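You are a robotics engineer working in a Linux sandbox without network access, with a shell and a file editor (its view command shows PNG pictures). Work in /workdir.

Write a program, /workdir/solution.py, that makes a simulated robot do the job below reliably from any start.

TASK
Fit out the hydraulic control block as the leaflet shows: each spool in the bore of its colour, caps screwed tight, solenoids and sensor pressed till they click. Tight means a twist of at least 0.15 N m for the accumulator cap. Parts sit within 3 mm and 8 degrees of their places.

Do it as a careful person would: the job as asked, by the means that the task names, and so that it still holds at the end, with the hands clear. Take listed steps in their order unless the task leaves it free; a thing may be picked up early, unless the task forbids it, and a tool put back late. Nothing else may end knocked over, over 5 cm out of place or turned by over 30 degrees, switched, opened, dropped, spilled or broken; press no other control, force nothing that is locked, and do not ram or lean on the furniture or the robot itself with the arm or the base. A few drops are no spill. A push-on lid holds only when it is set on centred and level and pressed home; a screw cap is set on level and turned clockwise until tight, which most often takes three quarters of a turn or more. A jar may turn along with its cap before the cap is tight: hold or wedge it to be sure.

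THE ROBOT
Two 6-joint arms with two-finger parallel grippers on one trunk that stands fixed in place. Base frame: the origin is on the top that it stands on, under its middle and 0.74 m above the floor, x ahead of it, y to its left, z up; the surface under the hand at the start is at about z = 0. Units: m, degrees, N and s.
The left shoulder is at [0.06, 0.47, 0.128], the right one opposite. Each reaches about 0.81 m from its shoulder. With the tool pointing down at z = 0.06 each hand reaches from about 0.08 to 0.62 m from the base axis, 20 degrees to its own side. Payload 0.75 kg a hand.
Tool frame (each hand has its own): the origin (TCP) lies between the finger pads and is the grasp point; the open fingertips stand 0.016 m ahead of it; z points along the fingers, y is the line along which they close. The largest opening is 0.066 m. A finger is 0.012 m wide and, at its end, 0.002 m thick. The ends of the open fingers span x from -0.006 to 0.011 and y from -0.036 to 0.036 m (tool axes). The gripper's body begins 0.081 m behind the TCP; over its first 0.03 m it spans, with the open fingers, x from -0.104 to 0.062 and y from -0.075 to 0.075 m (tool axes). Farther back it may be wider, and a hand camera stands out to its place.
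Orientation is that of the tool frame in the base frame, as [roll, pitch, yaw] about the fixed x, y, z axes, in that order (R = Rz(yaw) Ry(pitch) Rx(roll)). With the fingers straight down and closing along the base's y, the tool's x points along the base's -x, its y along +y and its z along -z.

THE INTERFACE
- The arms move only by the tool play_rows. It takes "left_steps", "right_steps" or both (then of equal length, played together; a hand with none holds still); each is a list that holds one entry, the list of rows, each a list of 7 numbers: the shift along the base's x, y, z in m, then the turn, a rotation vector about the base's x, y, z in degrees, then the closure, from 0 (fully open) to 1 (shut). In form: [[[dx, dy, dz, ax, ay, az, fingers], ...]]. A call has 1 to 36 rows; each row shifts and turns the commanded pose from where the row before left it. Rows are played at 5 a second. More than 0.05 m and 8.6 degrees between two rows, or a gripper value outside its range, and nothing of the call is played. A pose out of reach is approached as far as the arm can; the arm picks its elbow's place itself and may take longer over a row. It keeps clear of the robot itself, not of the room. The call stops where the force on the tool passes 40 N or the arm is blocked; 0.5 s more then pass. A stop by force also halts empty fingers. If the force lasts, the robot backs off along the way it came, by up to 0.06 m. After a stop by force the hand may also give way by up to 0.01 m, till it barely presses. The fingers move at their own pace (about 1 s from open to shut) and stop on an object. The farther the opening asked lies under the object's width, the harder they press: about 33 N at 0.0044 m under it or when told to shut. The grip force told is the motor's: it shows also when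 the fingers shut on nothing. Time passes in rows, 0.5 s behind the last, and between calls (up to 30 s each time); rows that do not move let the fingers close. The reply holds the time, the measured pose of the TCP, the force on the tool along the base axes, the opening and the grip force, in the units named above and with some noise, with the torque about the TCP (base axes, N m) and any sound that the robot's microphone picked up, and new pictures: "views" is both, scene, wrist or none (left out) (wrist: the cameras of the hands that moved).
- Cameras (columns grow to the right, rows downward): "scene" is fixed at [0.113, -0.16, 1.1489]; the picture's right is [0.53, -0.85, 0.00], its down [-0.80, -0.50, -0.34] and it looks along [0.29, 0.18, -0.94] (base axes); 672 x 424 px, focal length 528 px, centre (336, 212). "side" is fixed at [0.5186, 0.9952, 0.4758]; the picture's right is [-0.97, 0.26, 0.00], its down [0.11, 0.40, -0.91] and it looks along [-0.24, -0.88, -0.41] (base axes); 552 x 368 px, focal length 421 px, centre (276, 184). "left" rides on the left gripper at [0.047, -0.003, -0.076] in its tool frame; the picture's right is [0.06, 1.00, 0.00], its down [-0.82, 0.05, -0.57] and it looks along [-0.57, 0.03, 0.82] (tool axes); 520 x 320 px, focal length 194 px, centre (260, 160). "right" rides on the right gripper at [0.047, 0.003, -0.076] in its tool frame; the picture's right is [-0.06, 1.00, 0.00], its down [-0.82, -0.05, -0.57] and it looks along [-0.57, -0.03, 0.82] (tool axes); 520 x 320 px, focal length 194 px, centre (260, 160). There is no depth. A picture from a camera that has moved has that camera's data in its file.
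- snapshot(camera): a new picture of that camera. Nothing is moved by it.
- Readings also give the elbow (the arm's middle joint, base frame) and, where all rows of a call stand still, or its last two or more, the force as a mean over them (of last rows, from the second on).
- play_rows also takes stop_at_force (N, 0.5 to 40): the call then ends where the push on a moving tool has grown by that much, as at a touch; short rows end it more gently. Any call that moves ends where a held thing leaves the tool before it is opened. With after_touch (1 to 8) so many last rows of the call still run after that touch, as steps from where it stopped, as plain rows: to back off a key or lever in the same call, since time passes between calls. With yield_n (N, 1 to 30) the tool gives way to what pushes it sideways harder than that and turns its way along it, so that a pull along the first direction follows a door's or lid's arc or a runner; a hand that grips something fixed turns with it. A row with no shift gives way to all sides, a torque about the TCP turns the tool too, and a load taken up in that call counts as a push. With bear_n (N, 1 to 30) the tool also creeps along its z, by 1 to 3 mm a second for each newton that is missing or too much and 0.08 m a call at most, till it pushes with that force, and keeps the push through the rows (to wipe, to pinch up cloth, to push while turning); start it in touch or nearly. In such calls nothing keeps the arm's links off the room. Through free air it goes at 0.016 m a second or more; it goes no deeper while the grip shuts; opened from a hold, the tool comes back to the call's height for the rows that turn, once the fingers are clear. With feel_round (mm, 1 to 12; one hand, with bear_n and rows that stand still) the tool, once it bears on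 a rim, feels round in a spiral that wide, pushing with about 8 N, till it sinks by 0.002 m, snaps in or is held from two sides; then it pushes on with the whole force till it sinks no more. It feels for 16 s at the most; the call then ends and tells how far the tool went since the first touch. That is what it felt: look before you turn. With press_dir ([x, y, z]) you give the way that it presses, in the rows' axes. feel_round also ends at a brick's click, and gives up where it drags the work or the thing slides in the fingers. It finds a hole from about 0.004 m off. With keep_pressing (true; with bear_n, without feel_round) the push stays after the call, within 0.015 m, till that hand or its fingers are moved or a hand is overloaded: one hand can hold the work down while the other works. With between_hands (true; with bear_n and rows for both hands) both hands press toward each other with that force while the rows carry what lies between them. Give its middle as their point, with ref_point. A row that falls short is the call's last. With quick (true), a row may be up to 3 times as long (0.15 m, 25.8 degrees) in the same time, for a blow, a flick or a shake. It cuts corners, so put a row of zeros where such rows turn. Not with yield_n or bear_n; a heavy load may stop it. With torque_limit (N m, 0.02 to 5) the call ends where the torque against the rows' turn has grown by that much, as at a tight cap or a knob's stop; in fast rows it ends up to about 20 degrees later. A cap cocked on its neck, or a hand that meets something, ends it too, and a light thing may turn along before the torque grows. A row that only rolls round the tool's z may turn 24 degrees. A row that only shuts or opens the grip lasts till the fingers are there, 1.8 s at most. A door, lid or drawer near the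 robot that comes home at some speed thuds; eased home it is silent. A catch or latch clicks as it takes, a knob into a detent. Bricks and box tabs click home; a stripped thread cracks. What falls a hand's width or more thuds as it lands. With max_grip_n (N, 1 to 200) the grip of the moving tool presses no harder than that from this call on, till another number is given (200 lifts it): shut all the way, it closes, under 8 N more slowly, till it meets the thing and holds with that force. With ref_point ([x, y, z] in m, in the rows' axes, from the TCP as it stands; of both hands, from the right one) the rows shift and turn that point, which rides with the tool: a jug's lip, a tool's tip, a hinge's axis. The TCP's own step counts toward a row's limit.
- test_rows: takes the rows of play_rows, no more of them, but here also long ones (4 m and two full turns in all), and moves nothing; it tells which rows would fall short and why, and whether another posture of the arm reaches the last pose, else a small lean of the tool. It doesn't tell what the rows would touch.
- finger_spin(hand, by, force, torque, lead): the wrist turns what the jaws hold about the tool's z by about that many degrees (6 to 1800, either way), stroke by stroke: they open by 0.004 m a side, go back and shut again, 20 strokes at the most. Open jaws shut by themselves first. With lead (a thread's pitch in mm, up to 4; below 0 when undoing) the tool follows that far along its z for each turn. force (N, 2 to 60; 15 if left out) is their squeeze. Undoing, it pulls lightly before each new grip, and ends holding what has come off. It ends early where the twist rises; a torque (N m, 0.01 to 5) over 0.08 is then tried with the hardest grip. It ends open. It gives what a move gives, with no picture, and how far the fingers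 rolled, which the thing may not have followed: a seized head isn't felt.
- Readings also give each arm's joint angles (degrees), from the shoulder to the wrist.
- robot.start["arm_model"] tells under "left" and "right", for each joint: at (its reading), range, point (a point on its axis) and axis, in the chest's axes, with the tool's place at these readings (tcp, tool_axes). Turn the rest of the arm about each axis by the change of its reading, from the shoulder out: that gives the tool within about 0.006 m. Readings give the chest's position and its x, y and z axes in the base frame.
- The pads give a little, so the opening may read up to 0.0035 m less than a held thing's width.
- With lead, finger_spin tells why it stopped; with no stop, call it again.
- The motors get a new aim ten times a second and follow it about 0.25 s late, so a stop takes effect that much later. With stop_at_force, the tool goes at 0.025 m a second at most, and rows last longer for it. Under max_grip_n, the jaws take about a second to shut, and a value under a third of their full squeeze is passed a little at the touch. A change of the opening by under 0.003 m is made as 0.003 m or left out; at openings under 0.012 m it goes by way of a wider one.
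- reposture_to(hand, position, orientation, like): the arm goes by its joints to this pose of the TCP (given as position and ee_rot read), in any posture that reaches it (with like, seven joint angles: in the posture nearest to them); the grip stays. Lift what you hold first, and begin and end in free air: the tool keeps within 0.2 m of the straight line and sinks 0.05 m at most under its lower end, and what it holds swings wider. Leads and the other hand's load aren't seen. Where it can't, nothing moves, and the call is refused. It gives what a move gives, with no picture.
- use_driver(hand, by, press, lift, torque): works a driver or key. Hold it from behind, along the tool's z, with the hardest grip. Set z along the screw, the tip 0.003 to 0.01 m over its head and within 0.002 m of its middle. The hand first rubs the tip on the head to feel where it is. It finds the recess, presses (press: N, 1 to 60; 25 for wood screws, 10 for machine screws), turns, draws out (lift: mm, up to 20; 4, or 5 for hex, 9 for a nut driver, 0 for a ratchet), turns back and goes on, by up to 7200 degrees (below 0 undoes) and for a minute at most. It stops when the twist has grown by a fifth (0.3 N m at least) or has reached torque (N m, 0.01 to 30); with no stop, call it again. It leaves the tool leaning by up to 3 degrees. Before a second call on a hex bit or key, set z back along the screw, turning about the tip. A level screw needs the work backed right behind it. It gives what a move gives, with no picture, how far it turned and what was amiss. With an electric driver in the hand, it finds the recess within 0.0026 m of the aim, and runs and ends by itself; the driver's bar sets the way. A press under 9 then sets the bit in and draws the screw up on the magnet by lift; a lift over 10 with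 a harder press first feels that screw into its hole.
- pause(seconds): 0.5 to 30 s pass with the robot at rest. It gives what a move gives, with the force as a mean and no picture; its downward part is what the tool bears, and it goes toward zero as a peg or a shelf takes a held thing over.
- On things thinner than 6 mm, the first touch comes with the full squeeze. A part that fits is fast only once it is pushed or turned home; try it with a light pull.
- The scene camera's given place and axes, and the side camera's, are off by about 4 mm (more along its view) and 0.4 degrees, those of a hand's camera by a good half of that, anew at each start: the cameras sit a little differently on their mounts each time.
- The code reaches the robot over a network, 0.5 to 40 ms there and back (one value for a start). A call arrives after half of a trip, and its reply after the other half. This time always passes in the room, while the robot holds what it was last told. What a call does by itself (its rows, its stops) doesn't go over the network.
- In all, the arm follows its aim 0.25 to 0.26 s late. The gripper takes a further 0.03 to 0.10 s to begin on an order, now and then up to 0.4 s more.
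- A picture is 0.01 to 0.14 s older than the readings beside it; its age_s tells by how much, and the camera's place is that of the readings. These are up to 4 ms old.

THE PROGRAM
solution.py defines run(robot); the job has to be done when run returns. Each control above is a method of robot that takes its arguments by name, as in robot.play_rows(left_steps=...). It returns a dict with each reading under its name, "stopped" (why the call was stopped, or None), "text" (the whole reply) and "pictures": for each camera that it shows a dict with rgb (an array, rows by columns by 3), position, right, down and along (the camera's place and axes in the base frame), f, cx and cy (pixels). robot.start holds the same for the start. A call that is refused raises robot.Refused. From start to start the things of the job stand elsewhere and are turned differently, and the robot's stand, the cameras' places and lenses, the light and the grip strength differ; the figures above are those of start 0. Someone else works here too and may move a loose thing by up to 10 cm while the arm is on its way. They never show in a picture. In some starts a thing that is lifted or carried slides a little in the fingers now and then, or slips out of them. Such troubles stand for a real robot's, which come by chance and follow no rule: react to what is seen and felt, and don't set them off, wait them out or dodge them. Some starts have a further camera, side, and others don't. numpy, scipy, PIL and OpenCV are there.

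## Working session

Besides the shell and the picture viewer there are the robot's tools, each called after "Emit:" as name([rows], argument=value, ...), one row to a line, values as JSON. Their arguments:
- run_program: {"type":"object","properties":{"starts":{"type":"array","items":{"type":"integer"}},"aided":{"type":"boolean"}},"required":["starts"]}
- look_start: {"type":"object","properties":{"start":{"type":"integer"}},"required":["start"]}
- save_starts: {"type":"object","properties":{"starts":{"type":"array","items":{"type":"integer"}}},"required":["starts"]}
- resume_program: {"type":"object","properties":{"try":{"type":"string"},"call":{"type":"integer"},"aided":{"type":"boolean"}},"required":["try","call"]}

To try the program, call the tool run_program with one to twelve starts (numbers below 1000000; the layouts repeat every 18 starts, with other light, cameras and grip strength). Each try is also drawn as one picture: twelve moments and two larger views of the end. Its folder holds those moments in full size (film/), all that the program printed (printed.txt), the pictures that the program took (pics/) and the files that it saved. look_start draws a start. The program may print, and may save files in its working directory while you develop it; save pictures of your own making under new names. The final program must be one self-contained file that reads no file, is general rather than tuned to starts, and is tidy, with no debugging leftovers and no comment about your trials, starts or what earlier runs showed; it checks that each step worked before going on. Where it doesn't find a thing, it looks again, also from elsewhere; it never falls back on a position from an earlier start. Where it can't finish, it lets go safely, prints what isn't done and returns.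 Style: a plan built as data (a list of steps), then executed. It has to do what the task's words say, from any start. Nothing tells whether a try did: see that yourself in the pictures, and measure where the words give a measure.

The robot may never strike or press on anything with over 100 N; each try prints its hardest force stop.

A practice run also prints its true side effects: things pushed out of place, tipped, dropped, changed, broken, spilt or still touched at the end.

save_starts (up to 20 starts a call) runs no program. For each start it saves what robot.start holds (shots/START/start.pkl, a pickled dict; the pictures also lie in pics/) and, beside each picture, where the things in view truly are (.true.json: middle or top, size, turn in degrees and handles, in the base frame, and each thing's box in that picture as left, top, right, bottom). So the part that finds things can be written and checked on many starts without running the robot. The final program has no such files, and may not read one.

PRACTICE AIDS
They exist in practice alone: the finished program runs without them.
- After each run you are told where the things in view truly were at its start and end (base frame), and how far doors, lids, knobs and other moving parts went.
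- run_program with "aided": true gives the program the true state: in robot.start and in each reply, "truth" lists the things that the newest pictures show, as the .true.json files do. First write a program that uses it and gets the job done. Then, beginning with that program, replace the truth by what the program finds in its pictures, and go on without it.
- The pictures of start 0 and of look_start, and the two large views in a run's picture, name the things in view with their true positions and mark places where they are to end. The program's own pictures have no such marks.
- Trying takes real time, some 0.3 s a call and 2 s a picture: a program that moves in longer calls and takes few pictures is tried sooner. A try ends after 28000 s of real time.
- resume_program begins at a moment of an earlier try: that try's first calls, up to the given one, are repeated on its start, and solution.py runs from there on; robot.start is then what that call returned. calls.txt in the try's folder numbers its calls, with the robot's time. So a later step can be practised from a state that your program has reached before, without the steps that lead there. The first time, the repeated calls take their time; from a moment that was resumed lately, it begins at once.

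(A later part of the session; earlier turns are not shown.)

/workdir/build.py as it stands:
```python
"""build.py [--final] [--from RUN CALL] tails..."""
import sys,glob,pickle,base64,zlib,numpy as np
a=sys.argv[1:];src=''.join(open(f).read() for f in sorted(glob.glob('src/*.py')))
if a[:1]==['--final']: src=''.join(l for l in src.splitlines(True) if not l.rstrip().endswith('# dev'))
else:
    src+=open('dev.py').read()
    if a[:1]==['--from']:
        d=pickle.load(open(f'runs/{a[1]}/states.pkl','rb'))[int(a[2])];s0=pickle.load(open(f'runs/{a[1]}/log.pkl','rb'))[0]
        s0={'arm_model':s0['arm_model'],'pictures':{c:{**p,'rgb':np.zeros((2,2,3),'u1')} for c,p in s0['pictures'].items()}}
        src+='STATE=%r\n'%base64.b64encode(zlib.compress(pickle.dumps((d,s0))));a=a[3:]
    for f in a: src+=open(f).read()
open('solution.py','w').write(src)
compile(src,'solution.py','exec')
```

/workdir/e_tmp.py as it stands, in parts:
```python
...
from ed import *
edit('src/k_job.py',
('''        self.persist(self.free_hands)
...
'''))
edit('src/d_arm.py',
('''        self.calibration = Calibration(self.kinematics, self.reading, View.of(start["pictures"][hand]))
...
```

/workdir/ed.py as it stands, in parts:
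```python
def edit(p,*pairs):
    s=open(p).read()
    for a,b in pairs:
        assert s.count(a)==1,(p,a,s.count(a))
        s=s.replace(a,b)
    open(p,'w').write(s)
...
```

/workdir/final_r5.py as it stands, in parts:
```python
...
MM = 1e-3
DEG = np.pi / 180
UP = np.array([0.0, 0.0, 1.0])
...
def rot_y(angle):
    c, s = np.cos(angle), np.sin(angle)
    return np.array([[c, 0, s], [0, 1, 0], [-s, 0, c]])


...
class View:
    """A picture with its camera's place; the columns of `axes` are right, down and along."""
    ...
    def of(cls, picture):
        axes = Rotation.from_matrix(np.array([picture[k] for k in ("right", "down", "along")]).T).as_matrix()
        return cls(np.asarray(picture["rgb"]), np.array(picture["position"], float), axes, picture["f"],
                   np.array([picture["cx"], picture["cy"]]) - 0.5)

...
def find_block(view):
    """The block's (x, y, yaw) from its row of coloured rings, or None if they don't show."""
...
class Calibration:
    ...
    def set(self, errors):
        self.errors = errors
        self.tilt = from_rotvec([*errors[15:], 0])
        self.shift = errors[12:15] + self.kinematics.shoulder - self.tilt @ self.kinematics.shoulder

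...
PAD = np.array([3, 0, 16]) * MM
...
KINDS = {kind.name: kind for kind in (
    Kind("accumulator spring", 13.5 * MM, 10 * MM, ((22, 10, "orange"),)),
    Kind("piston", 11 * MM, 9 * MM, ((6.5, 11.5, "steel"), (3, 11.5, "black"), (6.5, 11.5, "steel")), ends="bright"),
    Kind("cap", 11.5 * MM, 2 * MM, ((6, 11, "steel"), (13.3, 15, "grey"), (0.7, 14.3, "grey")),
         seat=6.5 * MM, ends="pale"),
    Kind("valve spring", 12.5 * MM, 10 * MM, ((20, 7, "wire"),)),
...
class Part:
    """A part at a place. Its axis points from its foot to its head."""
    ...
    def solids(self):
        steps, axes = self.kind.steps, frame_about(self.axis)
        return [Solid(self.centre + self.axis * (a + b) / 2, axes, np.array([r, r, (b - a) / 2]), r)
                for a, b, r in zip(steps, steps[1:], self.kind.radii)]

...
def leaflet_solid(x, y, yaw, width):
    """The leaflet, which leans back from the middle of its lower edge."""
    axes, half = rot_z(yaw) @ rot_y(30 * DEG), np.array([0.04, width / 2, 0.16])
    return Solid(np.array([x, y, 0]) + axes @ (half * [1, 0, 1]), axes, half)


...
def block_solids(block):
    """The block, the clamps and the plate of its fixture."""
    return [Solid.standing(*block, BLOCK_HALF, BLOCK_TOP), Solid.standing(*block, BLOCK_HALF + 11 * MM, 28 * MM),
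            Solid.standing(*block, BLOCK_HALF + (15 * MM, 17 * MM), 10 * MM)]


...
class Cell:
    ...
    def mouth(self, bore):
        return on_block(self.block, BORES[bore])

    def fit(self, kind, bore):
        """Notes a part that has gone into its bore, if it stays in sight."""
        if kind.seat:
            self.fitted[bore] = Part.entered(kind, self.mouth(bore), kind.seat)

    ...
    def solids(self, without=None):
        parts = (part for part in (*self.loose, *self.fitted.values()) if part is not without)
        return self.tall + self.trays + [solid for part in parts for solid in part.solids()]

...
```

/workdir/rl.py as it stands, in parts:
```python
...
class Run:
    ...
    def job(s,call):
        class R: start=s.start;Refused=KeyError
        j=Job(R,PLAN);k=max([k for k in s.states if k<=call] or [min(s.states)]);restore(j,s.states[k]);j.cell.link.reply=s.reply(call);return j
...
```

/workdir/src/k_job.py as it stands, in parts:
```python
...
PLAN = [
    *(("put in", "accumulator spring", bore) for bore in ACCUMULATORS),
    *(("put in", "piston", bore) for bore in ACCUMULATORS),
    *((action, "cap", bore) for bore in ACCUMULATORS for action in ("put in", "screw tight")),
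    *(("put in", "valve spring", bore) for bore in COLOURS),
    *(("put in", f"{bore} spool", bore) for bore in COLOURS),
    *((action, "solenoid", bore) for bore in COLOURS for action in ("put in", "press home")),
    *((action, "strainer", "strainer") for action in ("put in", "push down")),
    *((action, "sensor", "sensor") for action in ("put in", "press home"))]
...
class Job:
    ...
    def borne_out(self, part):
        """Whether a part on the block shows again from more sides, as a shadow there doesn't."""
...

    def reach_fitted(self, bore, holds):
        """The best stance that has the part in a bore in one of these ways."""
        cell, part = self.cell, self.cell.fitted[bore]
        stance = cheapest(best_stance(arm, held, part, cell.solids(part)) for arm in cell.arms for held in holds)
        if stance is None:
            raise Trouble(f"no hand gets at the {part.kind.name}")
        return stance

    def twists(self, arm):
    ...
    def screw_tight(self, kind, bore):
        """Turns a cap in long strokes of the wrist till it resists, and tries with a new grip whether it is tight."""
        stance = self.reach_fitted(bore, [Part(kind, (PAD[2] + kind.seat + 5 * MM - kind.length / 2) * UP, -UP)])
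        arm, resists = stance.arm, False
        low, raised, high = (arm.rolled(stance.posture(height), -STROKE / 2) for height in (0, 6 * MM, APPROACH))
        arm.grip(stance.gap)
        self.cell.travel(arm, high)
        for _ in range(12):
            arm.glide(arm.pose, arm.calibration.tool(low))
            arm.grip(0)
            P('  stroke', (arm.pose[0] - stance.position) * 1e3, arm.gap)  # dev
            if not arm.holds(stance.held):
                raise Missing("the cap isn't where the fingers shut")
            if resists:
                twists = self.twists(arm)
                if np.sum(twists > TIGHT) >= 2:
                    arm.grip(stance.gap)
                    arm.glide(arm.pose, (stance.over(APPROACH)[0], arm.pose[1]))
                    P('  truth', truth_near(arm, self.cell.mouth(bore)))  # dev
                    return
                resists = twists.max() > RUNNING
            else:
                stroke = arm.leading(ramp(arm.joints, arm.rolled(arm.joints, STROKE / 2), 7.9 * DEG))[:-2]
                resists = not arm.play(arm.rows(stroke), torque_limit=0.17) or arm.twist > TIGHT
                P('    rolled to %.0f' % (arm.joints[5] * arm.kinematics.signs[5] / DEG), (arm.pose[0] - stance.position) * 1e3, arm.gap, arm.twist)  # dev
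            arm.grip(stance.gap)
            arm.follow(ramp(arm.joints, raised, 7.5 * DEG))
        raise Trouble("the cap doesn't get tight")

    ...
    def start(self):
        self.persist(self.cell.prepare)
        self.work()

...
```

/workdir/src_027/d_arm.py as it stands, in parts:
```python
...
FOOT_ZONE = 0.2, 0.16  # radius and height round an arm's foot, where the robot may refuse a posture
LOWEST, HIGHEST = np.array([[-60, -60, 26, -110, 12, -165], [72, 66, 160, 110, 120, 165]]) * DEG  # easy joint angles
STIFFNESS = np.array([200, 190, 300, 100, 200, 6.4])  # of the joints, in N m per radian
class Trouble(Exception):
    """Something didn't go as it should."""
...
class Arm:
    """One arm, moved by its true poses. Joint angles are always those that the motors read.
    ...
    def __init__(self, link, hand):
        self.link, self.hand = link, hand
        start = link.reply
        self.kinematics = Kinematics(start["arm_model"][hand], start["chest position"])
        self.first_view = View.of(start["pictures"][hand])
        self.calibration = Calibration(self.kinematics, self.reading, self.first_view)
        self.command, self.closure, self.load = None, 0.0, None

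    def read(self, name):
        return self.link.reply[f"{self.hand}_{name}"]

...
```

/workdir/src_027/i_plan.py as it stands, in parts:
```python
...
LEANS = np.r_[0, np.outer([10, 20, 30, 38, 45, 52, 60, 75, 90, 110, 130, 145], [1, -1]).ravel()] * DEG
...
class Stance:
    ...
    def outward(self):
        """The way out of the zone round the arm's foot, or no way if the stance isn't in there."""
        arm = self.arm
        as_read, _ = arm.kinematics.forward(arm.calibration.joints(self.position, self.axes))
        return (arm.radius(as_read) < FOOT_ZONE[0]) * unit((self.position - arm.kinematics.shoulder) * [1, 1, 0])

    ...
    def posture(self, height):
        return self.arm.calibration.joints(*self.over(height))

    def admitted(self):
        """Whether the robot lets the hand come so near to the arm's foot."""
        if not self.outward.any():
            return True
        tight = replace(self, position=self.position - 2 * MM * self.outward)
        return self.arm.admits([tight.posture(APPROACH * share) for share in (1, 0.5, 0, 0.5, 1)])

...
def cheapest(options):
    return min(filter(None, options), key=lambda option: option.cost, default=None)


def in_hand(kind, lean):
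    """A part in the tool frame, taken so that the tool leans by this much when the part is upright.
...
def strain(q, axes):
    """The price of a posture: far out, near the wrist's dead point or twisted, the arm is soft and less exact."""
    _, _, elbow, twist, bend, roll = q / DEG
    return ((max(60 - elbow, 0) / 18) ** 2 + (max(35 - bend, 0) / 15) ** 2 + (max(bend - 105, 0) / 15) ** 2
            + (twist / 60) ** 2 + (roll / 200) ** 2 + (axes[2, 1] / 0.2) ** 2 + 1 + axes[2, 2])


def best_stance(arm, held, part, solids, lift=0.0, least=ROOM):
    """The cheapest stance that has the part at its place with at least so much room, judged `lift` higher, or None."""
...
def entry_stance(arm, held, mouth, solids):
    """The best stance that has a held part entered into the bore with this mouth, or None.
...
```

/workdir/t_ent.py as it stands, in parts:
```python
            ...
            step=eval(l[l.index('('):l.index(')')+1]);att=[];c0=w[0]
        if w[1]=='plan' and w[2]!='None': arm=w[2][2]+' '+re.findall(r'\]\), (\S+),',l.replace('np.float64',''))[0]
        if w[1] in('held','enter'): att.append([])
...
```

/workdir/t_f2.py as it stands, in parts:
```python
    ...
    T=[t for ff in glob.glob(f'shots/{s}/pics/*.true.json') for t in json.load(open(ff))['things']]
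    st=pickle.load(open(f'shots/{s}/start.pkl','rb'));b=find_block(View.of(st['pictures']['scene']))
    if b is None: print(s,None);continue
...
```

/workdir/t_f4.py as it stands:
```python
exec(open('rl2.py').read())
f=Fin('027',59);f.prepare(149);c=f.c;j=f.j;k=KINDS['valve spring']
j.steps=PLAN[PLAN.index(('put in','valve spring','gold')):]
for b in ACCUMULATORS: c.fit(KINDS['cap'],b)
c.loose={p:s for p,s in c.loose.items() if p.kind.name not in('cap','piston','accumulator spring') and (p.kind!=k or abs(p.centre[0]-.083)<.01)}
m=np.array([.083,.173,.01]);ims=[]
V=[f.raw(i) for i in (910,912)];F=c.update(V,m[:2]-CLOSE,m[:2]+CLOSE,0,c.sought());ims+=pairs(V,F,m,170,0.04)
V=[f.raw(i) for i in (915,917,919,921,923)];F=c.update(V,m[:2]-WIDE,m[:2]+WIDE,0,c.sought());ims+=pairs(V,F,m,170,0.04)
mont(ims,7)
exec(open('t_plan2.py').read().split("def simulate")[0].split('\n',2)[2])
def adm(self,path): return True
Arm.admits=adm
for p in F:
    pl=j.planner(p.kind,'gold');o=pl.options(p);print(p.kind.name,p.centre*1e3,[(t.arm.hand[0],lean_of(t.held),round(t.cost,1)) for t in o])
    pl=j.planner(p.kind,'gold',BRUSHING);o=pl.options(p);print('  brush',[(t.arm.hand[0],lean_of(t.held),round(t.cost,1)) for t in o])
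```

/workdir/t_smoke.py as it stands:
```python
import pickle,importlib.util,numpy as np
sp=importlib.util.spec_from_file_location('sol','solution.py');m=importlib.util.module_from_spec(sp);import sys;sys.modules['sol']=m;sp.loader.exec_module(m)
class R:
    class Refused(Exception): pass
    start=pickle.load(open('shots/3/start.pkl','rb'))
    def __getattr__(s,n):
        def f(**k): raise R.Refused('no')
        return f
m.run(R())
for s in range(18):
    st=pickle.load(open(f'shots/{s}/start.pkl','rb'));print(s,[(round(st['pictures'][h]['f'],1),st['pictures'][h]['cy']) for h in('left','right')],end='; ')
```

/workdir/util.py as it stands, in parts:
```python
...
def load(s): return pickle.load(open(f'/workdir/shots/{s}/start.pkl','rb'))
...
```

```bash
cd /workdir; cp final_r5.py solution.py; python3 - <<'E'
from ed import *
edit('src/d_arm.py',('[72, 66, 160, 110, 120, 165]','[75, 66, 160, 110, 120, 165]'))
edit('src/i_plan.py',
('''        """Whether the robot lets the hand come so near to the arm's foot."""
        if not self.outward.any():
''','''        """Whether the robot lets the hand come so near to the arm's foot, and the arm so near to the trunk."""
        if not self.outward.any() and self.posture(0)[0] < 72 * DEG:
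'''),
('''    _, _, elbow, twist, bend, roll = q / DEG
    return ((max(60 - elbow, 0) / 18) ** 2 + (max(35 - bend, 0) / 15) ** 2 + (max(bend - 105, 0) / 15) ** 2
            + (twist / 60) ** 2 + (roll / 200) ** 2 + (axes[2, 1] / 0.2) ** 2 + 1 + axes[2, 2])
''','''    waist, _, elbow, twist, bend, roll = q / DEG
    beyond = np.maximum([(waist - 71) / 2.5, (60 - elbow) / 18, (35 - bend) / 15, (bend - 105) / 15], 0)
    return beyond @ beyond + (twist / 60) ** 2 + (roll / 200) ** 2 + (axes[2, 1] / 0.2) ** 2 + 1 + axes[2, 2]
'''),
('''"""The price of a posture: far out, near the wrist's dead point or twisted, the arm is soft and less exact."""''',
 '''"""The price of a posture near the trunk, or of one that is soft: far out, near the wrist's dead point, twisted."""'''))
edit('src/k_job.py',
('''    def reach_fitted(self, bore, holds):
        """The best stance that has the part in a bore in one of these ways."""
        cell, part = self.cell, self.cell.fitted[bore]
        stance = cheapest(best_stance(arm, held, part, cell.solids(part)) for arm in cell.arms for held in holds)
        if stance is None:
            raise Trouble(f"no hand gets at the {part.kind.name}")
        return stance
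''','''    def reach_fitted(self, bore, holds, makeshifts=()):
        """The best stance that has the part in a bore in one of these holds, or else in one of the makeshifts."""
        cell, part = self.cell, self.cell.fitted[bore]
        for ways in (holds, makeshifts):
            stance = cheapest(best_stance(arm, held, part, cell.solids(part)) for arm in cell.arms for held in ways)
            if stance is not None:
                return stance
        raise Trouble(f"no hand gets at the {part.kind.name}")
'''),
('''        stance = self.reach_fitted(bore, [Part(kind, (PAD[2] + kind.seat + 5 * MM - kind.length / 2) * UP, -UP)])
''','''        square = Part(kind, (PAD[2] + kind.seat + 5 * MM - kind.length / 2) * UP, -UP)
        stance = self.reach_fitted(bore, [square], [replace(square, axis=-UP @ rot_y(3 * DEG))])
'''))
E
cat > t_mc.py <<'E'
"""Monte-Carlo: can every bore be entered / screwed / pressed with random joint offsets"""
exec(open('rl.py').read())
Arm.admits=lambda s,p: max(q[0] for q in p)<76*DEG
r=Run('026_start36');j=r.job(min(r.states));c=j.cell;c.loose={};rng=np.random.default_rng(int(sys.argv[1]))
for s in map(int,sys.argv[2:]):
    st=pickle.load(open(f'shots/{s}/start.pkl','rb'));b=next((b for b in (find_block(View.of(p)) for p in st['pictures'].values()) if b is not None),None)
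    if b is None: print(s,'no block');continue
    c.block=b;c.tall=c.robot+block_solids(b)+[leaflet_solid(b[0]+0.14,b[1],0,0.8)];c.trays=[];bad=[];worst={}
    for n in range(6):
        for a in c.arms:
            e=np.zeros(17);e[:6]=rng.uniform(-4,4,6)*DEG
            if n<2: e[0]=(-4.2,4.2)[n]*DEG
            a.calibration.set(e)
        c.fitted={}
        for act,kn,bore in PLAN:
            k=KINDS[kn]
            try:
                if act=='put in':
                    if kn in('cap','solenoid','strainer','sensor','piston'):
                        x=cheapest(entry_stance(a,in_hand(k,l),c.mouth(bore),c.solids()) for a in c.arms for l in LEANS[:11])
                        if x is None: raise Trouble('entry')
                    else: continue
                    c.fit(k,bore)
                elif act=='screw tight':
                    sq=Part(k,(PAD[2]+k.seat+5*MM-k.length/2)*UP,-UP);x=j.reach_fitted(bore,[sq],[replace(sq,axis=-UP@rot_y(3*DEG))])
                    if x.held is not sq: bad.append((n,'tilted',bore))
                else: x=j.reach_fitted(bore,[in_hand(replace(k,grip=k.length),lean) for lean in LEANS[:7]])
                worst[act[:4]+kn[:4]]=max(worst.get(act[:4]+kn[:4],0),round(float(x.cost),1))
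            except Trouble as t: bad.append((n,act,kn,bore));c.fit(k,bore)
    print(s,(b[:2]*1e3).round(),bad,worst,flush=True)
E
time ./par.sh t_mc.py "1 7 5 10 0 1 2 3 4 6" "2 8 9 11 12 13 14 15 16 17" | cut -c1-400
```

```text
7 [234. 142.] [] {'put pist': 0.3, 'put cap': 0.1, 'screcap': 2.1, 'put sole': 0.1, 'pressole': 0, 'put stra': 0.1, 'pushstra': 0, 'put sens': 0.1, 'pressens': 0}
5 [276.  48.] [] {'put pist': 0.3, 'put cap': 0.3, 'screcap': 0.2, 'put sole': 0.5, 'pressole': 0, 'put stra': 0.1, 'pushstra': 0, 'put sens': 0.2, 'pressens': 0}
10 [278. 146.] [] {'put pist': 0.3, 'put cap': 0.1, 'screcap': 0.2, 'put sole': 0.2, 'pressole': 0, 'put stra': 0.1, 'pushstra': 0, 'put sens': 0.1, 'pressens': 0}
0 [384.  54.] [] {'put pist': 1.1, 'put cap': 0.9, 'screcap': 0.3, 'put sole': 1.8, 'pressole': 0.1, 'put stra': 0.3, 'pushstra': 0, 'put sens': 0.8, 'pressens': 0}
1 [382.  -6.] [] {'put pist': 0.4, 'put cap': 0.3, 'screcap': 0.2, 'put sole': 1.9, 'pressole': 0.1, 'put stra': 1.0, 'pushstra': 0, 'put sens': 0.8, 'pressens': 0}
2 [326. -48.] [] {'put pist': 0.5, 'put cap': 0.4, 'screcap': 0.2, 'put sole': 0.9, 'pressole': 0, 'put stra': 0.4, 'pushstra': 0, 'put sens': 0.2, 'pressens': 0}
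3 [374.  86.] [] {'put pist': 1.2, 'put cap': 1.0, 'screcap': 0.5, 'put sole': 1.9, 'pressole': 0.1, 'put stra': 0.1, 'pushstra': 0, 'put sens': 0.4, 'pressens': 0}
4 [318. -52.] [] {'put pist': 0.5, 'put cap': 0.4, 'screcap': 0.2, 'put sole': 0.9, 'pressole': 0, 'put stra': 0.4, 'pushstra': 0, 'put sens': 0.1, 'pressens': 0}
6 [380.  10.] [] {'put pist': 0.4, 'put cap': 0.4, 'screcap': 0.2, 'put sole': 1.9, 'pressole': 0.1, 'put stra': 0.7, 'pushstra': 0, 'put sens': 1.0, 'pressens': 0}
8 [376. -94.] [] {'put pist': 1.0, 'put cap': 0.9, 'screcap': 0.3, 'put sole': 1.7, 'pressole': 0.1, 'put stra': 0.3, 'pushstra': 0, 'put sens': 0.1, 'pressens': 0}
9 [332. -66.] [] {'put pist': 0.8, 'put cap': 0.7, 'screcap': 0.2, 'put sole': 1.3, 'pressole': 0.1, 'put stra': 0.3, 'pushstra': 0, 'put sens': 0.1, 'pressens': 0}
11 [384. -18.] [] {'put pist': 0.5, 'put cap': 0.5, 'screcap': 0.2, 'put sole': 2.3, 'pressole': 0.1, 'put stra': 1.2, 'pushstra': 0, 'put sens': 0.6, 'pressens': 0}
12 [322. -48.] [] {'put pist': 0.4, 'put cap': 0.4, 'screcap': 0.2, 'put sole': 0.8, 'pressole': 0, 'put stra': 0.5, 'pushstra': 0, 'put sens': 0.2, 'pressens': 0}
13 [380. 112.] [] {'put pist': 0.8, 'put cap': 0.7, 'screcap': 0.2, 'put sole': 1.4, 'pressole': 0.1, 'put stra': 0.1, 'pushstra': 0, 'put sens': 0.2, 'pressens': 0}
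14 [328. -50.] [] {'put pist': 0.5, 'put cap': 0.5, 'screcap': 0.2, 'put sole': 1.0, 'pressole': 0, 'put stra': 0.5, 'pushstra': 0, 'put sens': 0.2, 'pressens': 0}
15 [328. -56.] [] {'put pist': 0.6, 'put cap': 0.5, 'screcap': 0.2, 'put sole': 1.1, 'pressole': 0, 'put stra': 0.4, 'pushstra': 0, 'put sens': 0.1, 'pressens': 0}
16 [376. -92.] [] {'put pist': 1.2, 'put cap': 1.0, 'screcap': 0.5, 'put sole': 1.8, 'pressole': 0.1, 'put stra': 0.3, 'pushstra': 0, 'put sens': 0.1, 'pressens': 0}
17 [372.  -6.] [] {'put pist': 0.4, 'put cap': 0.3, 'screcap': 0.2, 'put sole': 1.7, 'pressole': 0.1, 'put stra': 0.9, 'pushstra': 0, 'put sens': 0.7, 'pressens': 0}
real	2m10.170s
user	4m10.425s
sys	0m0.430s
```

```bash
cd /workdir; python3 t_f4.py 2>&1 | sed 's/np.float64//g' | cut -c1-260; python3 build.py --final; python3 lint.py; python3 t_smoke.py 2>&1 | tail -3
```

```text
   found blue spool [ 94. 171.  17.] z1.00 s0.89; valve spring [ 77. 170.  10.] z1.00 s0.56
   found blue spool [ 94. 171.  18.] z1.00 s0.88; gold spool [180. 121.  17.] z1.00 s0.85; valve spring [ 77. 170.  10.] z1.00 s0.80
blue spool [ 94.33 170.76  17.61] [('l', -10.0, (2.1)), ('l', 20.0, (0.6)), ('l', -20.0, (0.3)), ('l', 30.0, (0.9)), ('l', -30.0, (0.5)), ('l', 38.0, (1.0)), ('l', -38.0, (0.7)), ('l', 45.0, (1.2)), ('l', 52.0, (1.6)), ('l', 60.0, (5.3)), ('l', -130.0, (1.3)),
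  brush [('l', -10.0, (2.1)), ('l', 20.0, (0.6)), ('l', -20.0, (0.3)), ('l', 30.0, (0.9)), ('l', -30.0, (0.5)), ('l', 38.0, (1.0)), ('l', -38.0, (0.7)), ('l', 45.0, (1.2)), ('l', -45.0, (12.6)), ('l', 52.0, (1.6)), ('l', 60.0, (5.3)), ('l', -130.0, (1.3)), ('l
gold spool [179.92 120.65  16.78] [('l', -0.0, (0.0)), ('l', 10.0, (0.0)), ('l', -10.0, (0.1)), ('l', 20.0, (0.3)), ('l', -20.0, (0.8)), ('l', 30.0, (1.7)), ('l', -30.0, (2.0)), ('l', 38.0, (3.6)), ('l', -38.0, (3.5)), ('l', 45.0, (5.2)), ('l', 52.0, (6.8)), (
  brush [('l', -0.0, (0.0)), ('l', 10.0, (0.0)), ('l', -10.0, (0.1)), ('l', 20.0, (0.3)), ('l', -20.0, (0.8)), ('l', 30.0, (1.7)), ('l', -30.0, (2.0)), ('l', 38.0, (3.6)), ('l', -38.0, (3.5)), ('l', 45.0, (5.2)), ('l', 52.0, (6.8)), ('l', -130.0, (6.9)), ('l',
valve spring [ 76.98 169.82   9.9 ] [('l', 20.0, (0.7)), ('l', -20.0, (0.4)), ('l', 30.0, (0.9)), ('l', -30.0, (0.6)), ('l', 38.0, (1.1)), ('l', -38.0, (1.2)), ('l', 45.0, (1.3)), ('l', 52.0, (1.5)), ('l', -130.0, (3.1)), ('l', 145.0, (1.5)), ('l', -145.0, (1.
  brush [('l', 20.0, (0.7)), ('l', -20.0, (0.4)), ('l', 30.0, (0.9)), ('l', -30.0, (0.6)), ('l', 38.0, (1.1)), ('l', -38.0, (1.2)), ('l', 45.0, (1.3)), ('l', 52.0, (1.5)), ('l', -130.0, (3.1)), ('l', 145.0, (1.5)), ('l', -145.0, (1.8))]
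unused global _
2320 lines, longest 120
Not done: put in, sensor, sensor bore.
Not done: press home, sensor, sensor bore.
0 [(194.3, 160.0), (194.3, 160.0)]; 1 [(194.3, 160.0), (194.3, 160.0)]; 2 [(194.3, 160.0), (194.3, 160.0)]; 3 [(194.3, 160.0), (194.3, 160.0)]; 4 [(194.3, 160.0), (194.3, 160.0)]; 5 [(194.3, 160.0), (194.3, 160.0)]; 6 [(194.3, 160.0), (194.3, 160.0)]; 7 [(194.3, 160.0), (194.3, 160.0)]; 8 [(194.3, 160.0), (194.3, 160.0)]; 9 [(194.3, 160.0), (194.3, 160.0)]; 10 [(194.3, 160.0), (194.3, 160.0)]; 11 [(194.3, 160.0), (194.3, 160.0)]; 12 [(194.3, 160.0), (194.3, 160.0)]; 13 [(194.3, 160.0), (194.3, 160.0)]; 14 [(194.3, 160.0), (194.3, 160.0)]; 15 [(194.3, 160.0), (194.3, 160.0)]; 16 [(194.3, 160.0), (194.3, 160.0)]; 17 [(194.3, 160.0), (194.3, 160.0)]; 
```

```bash
cd /workdir
python3 build.py
```

```text
(no output)
```

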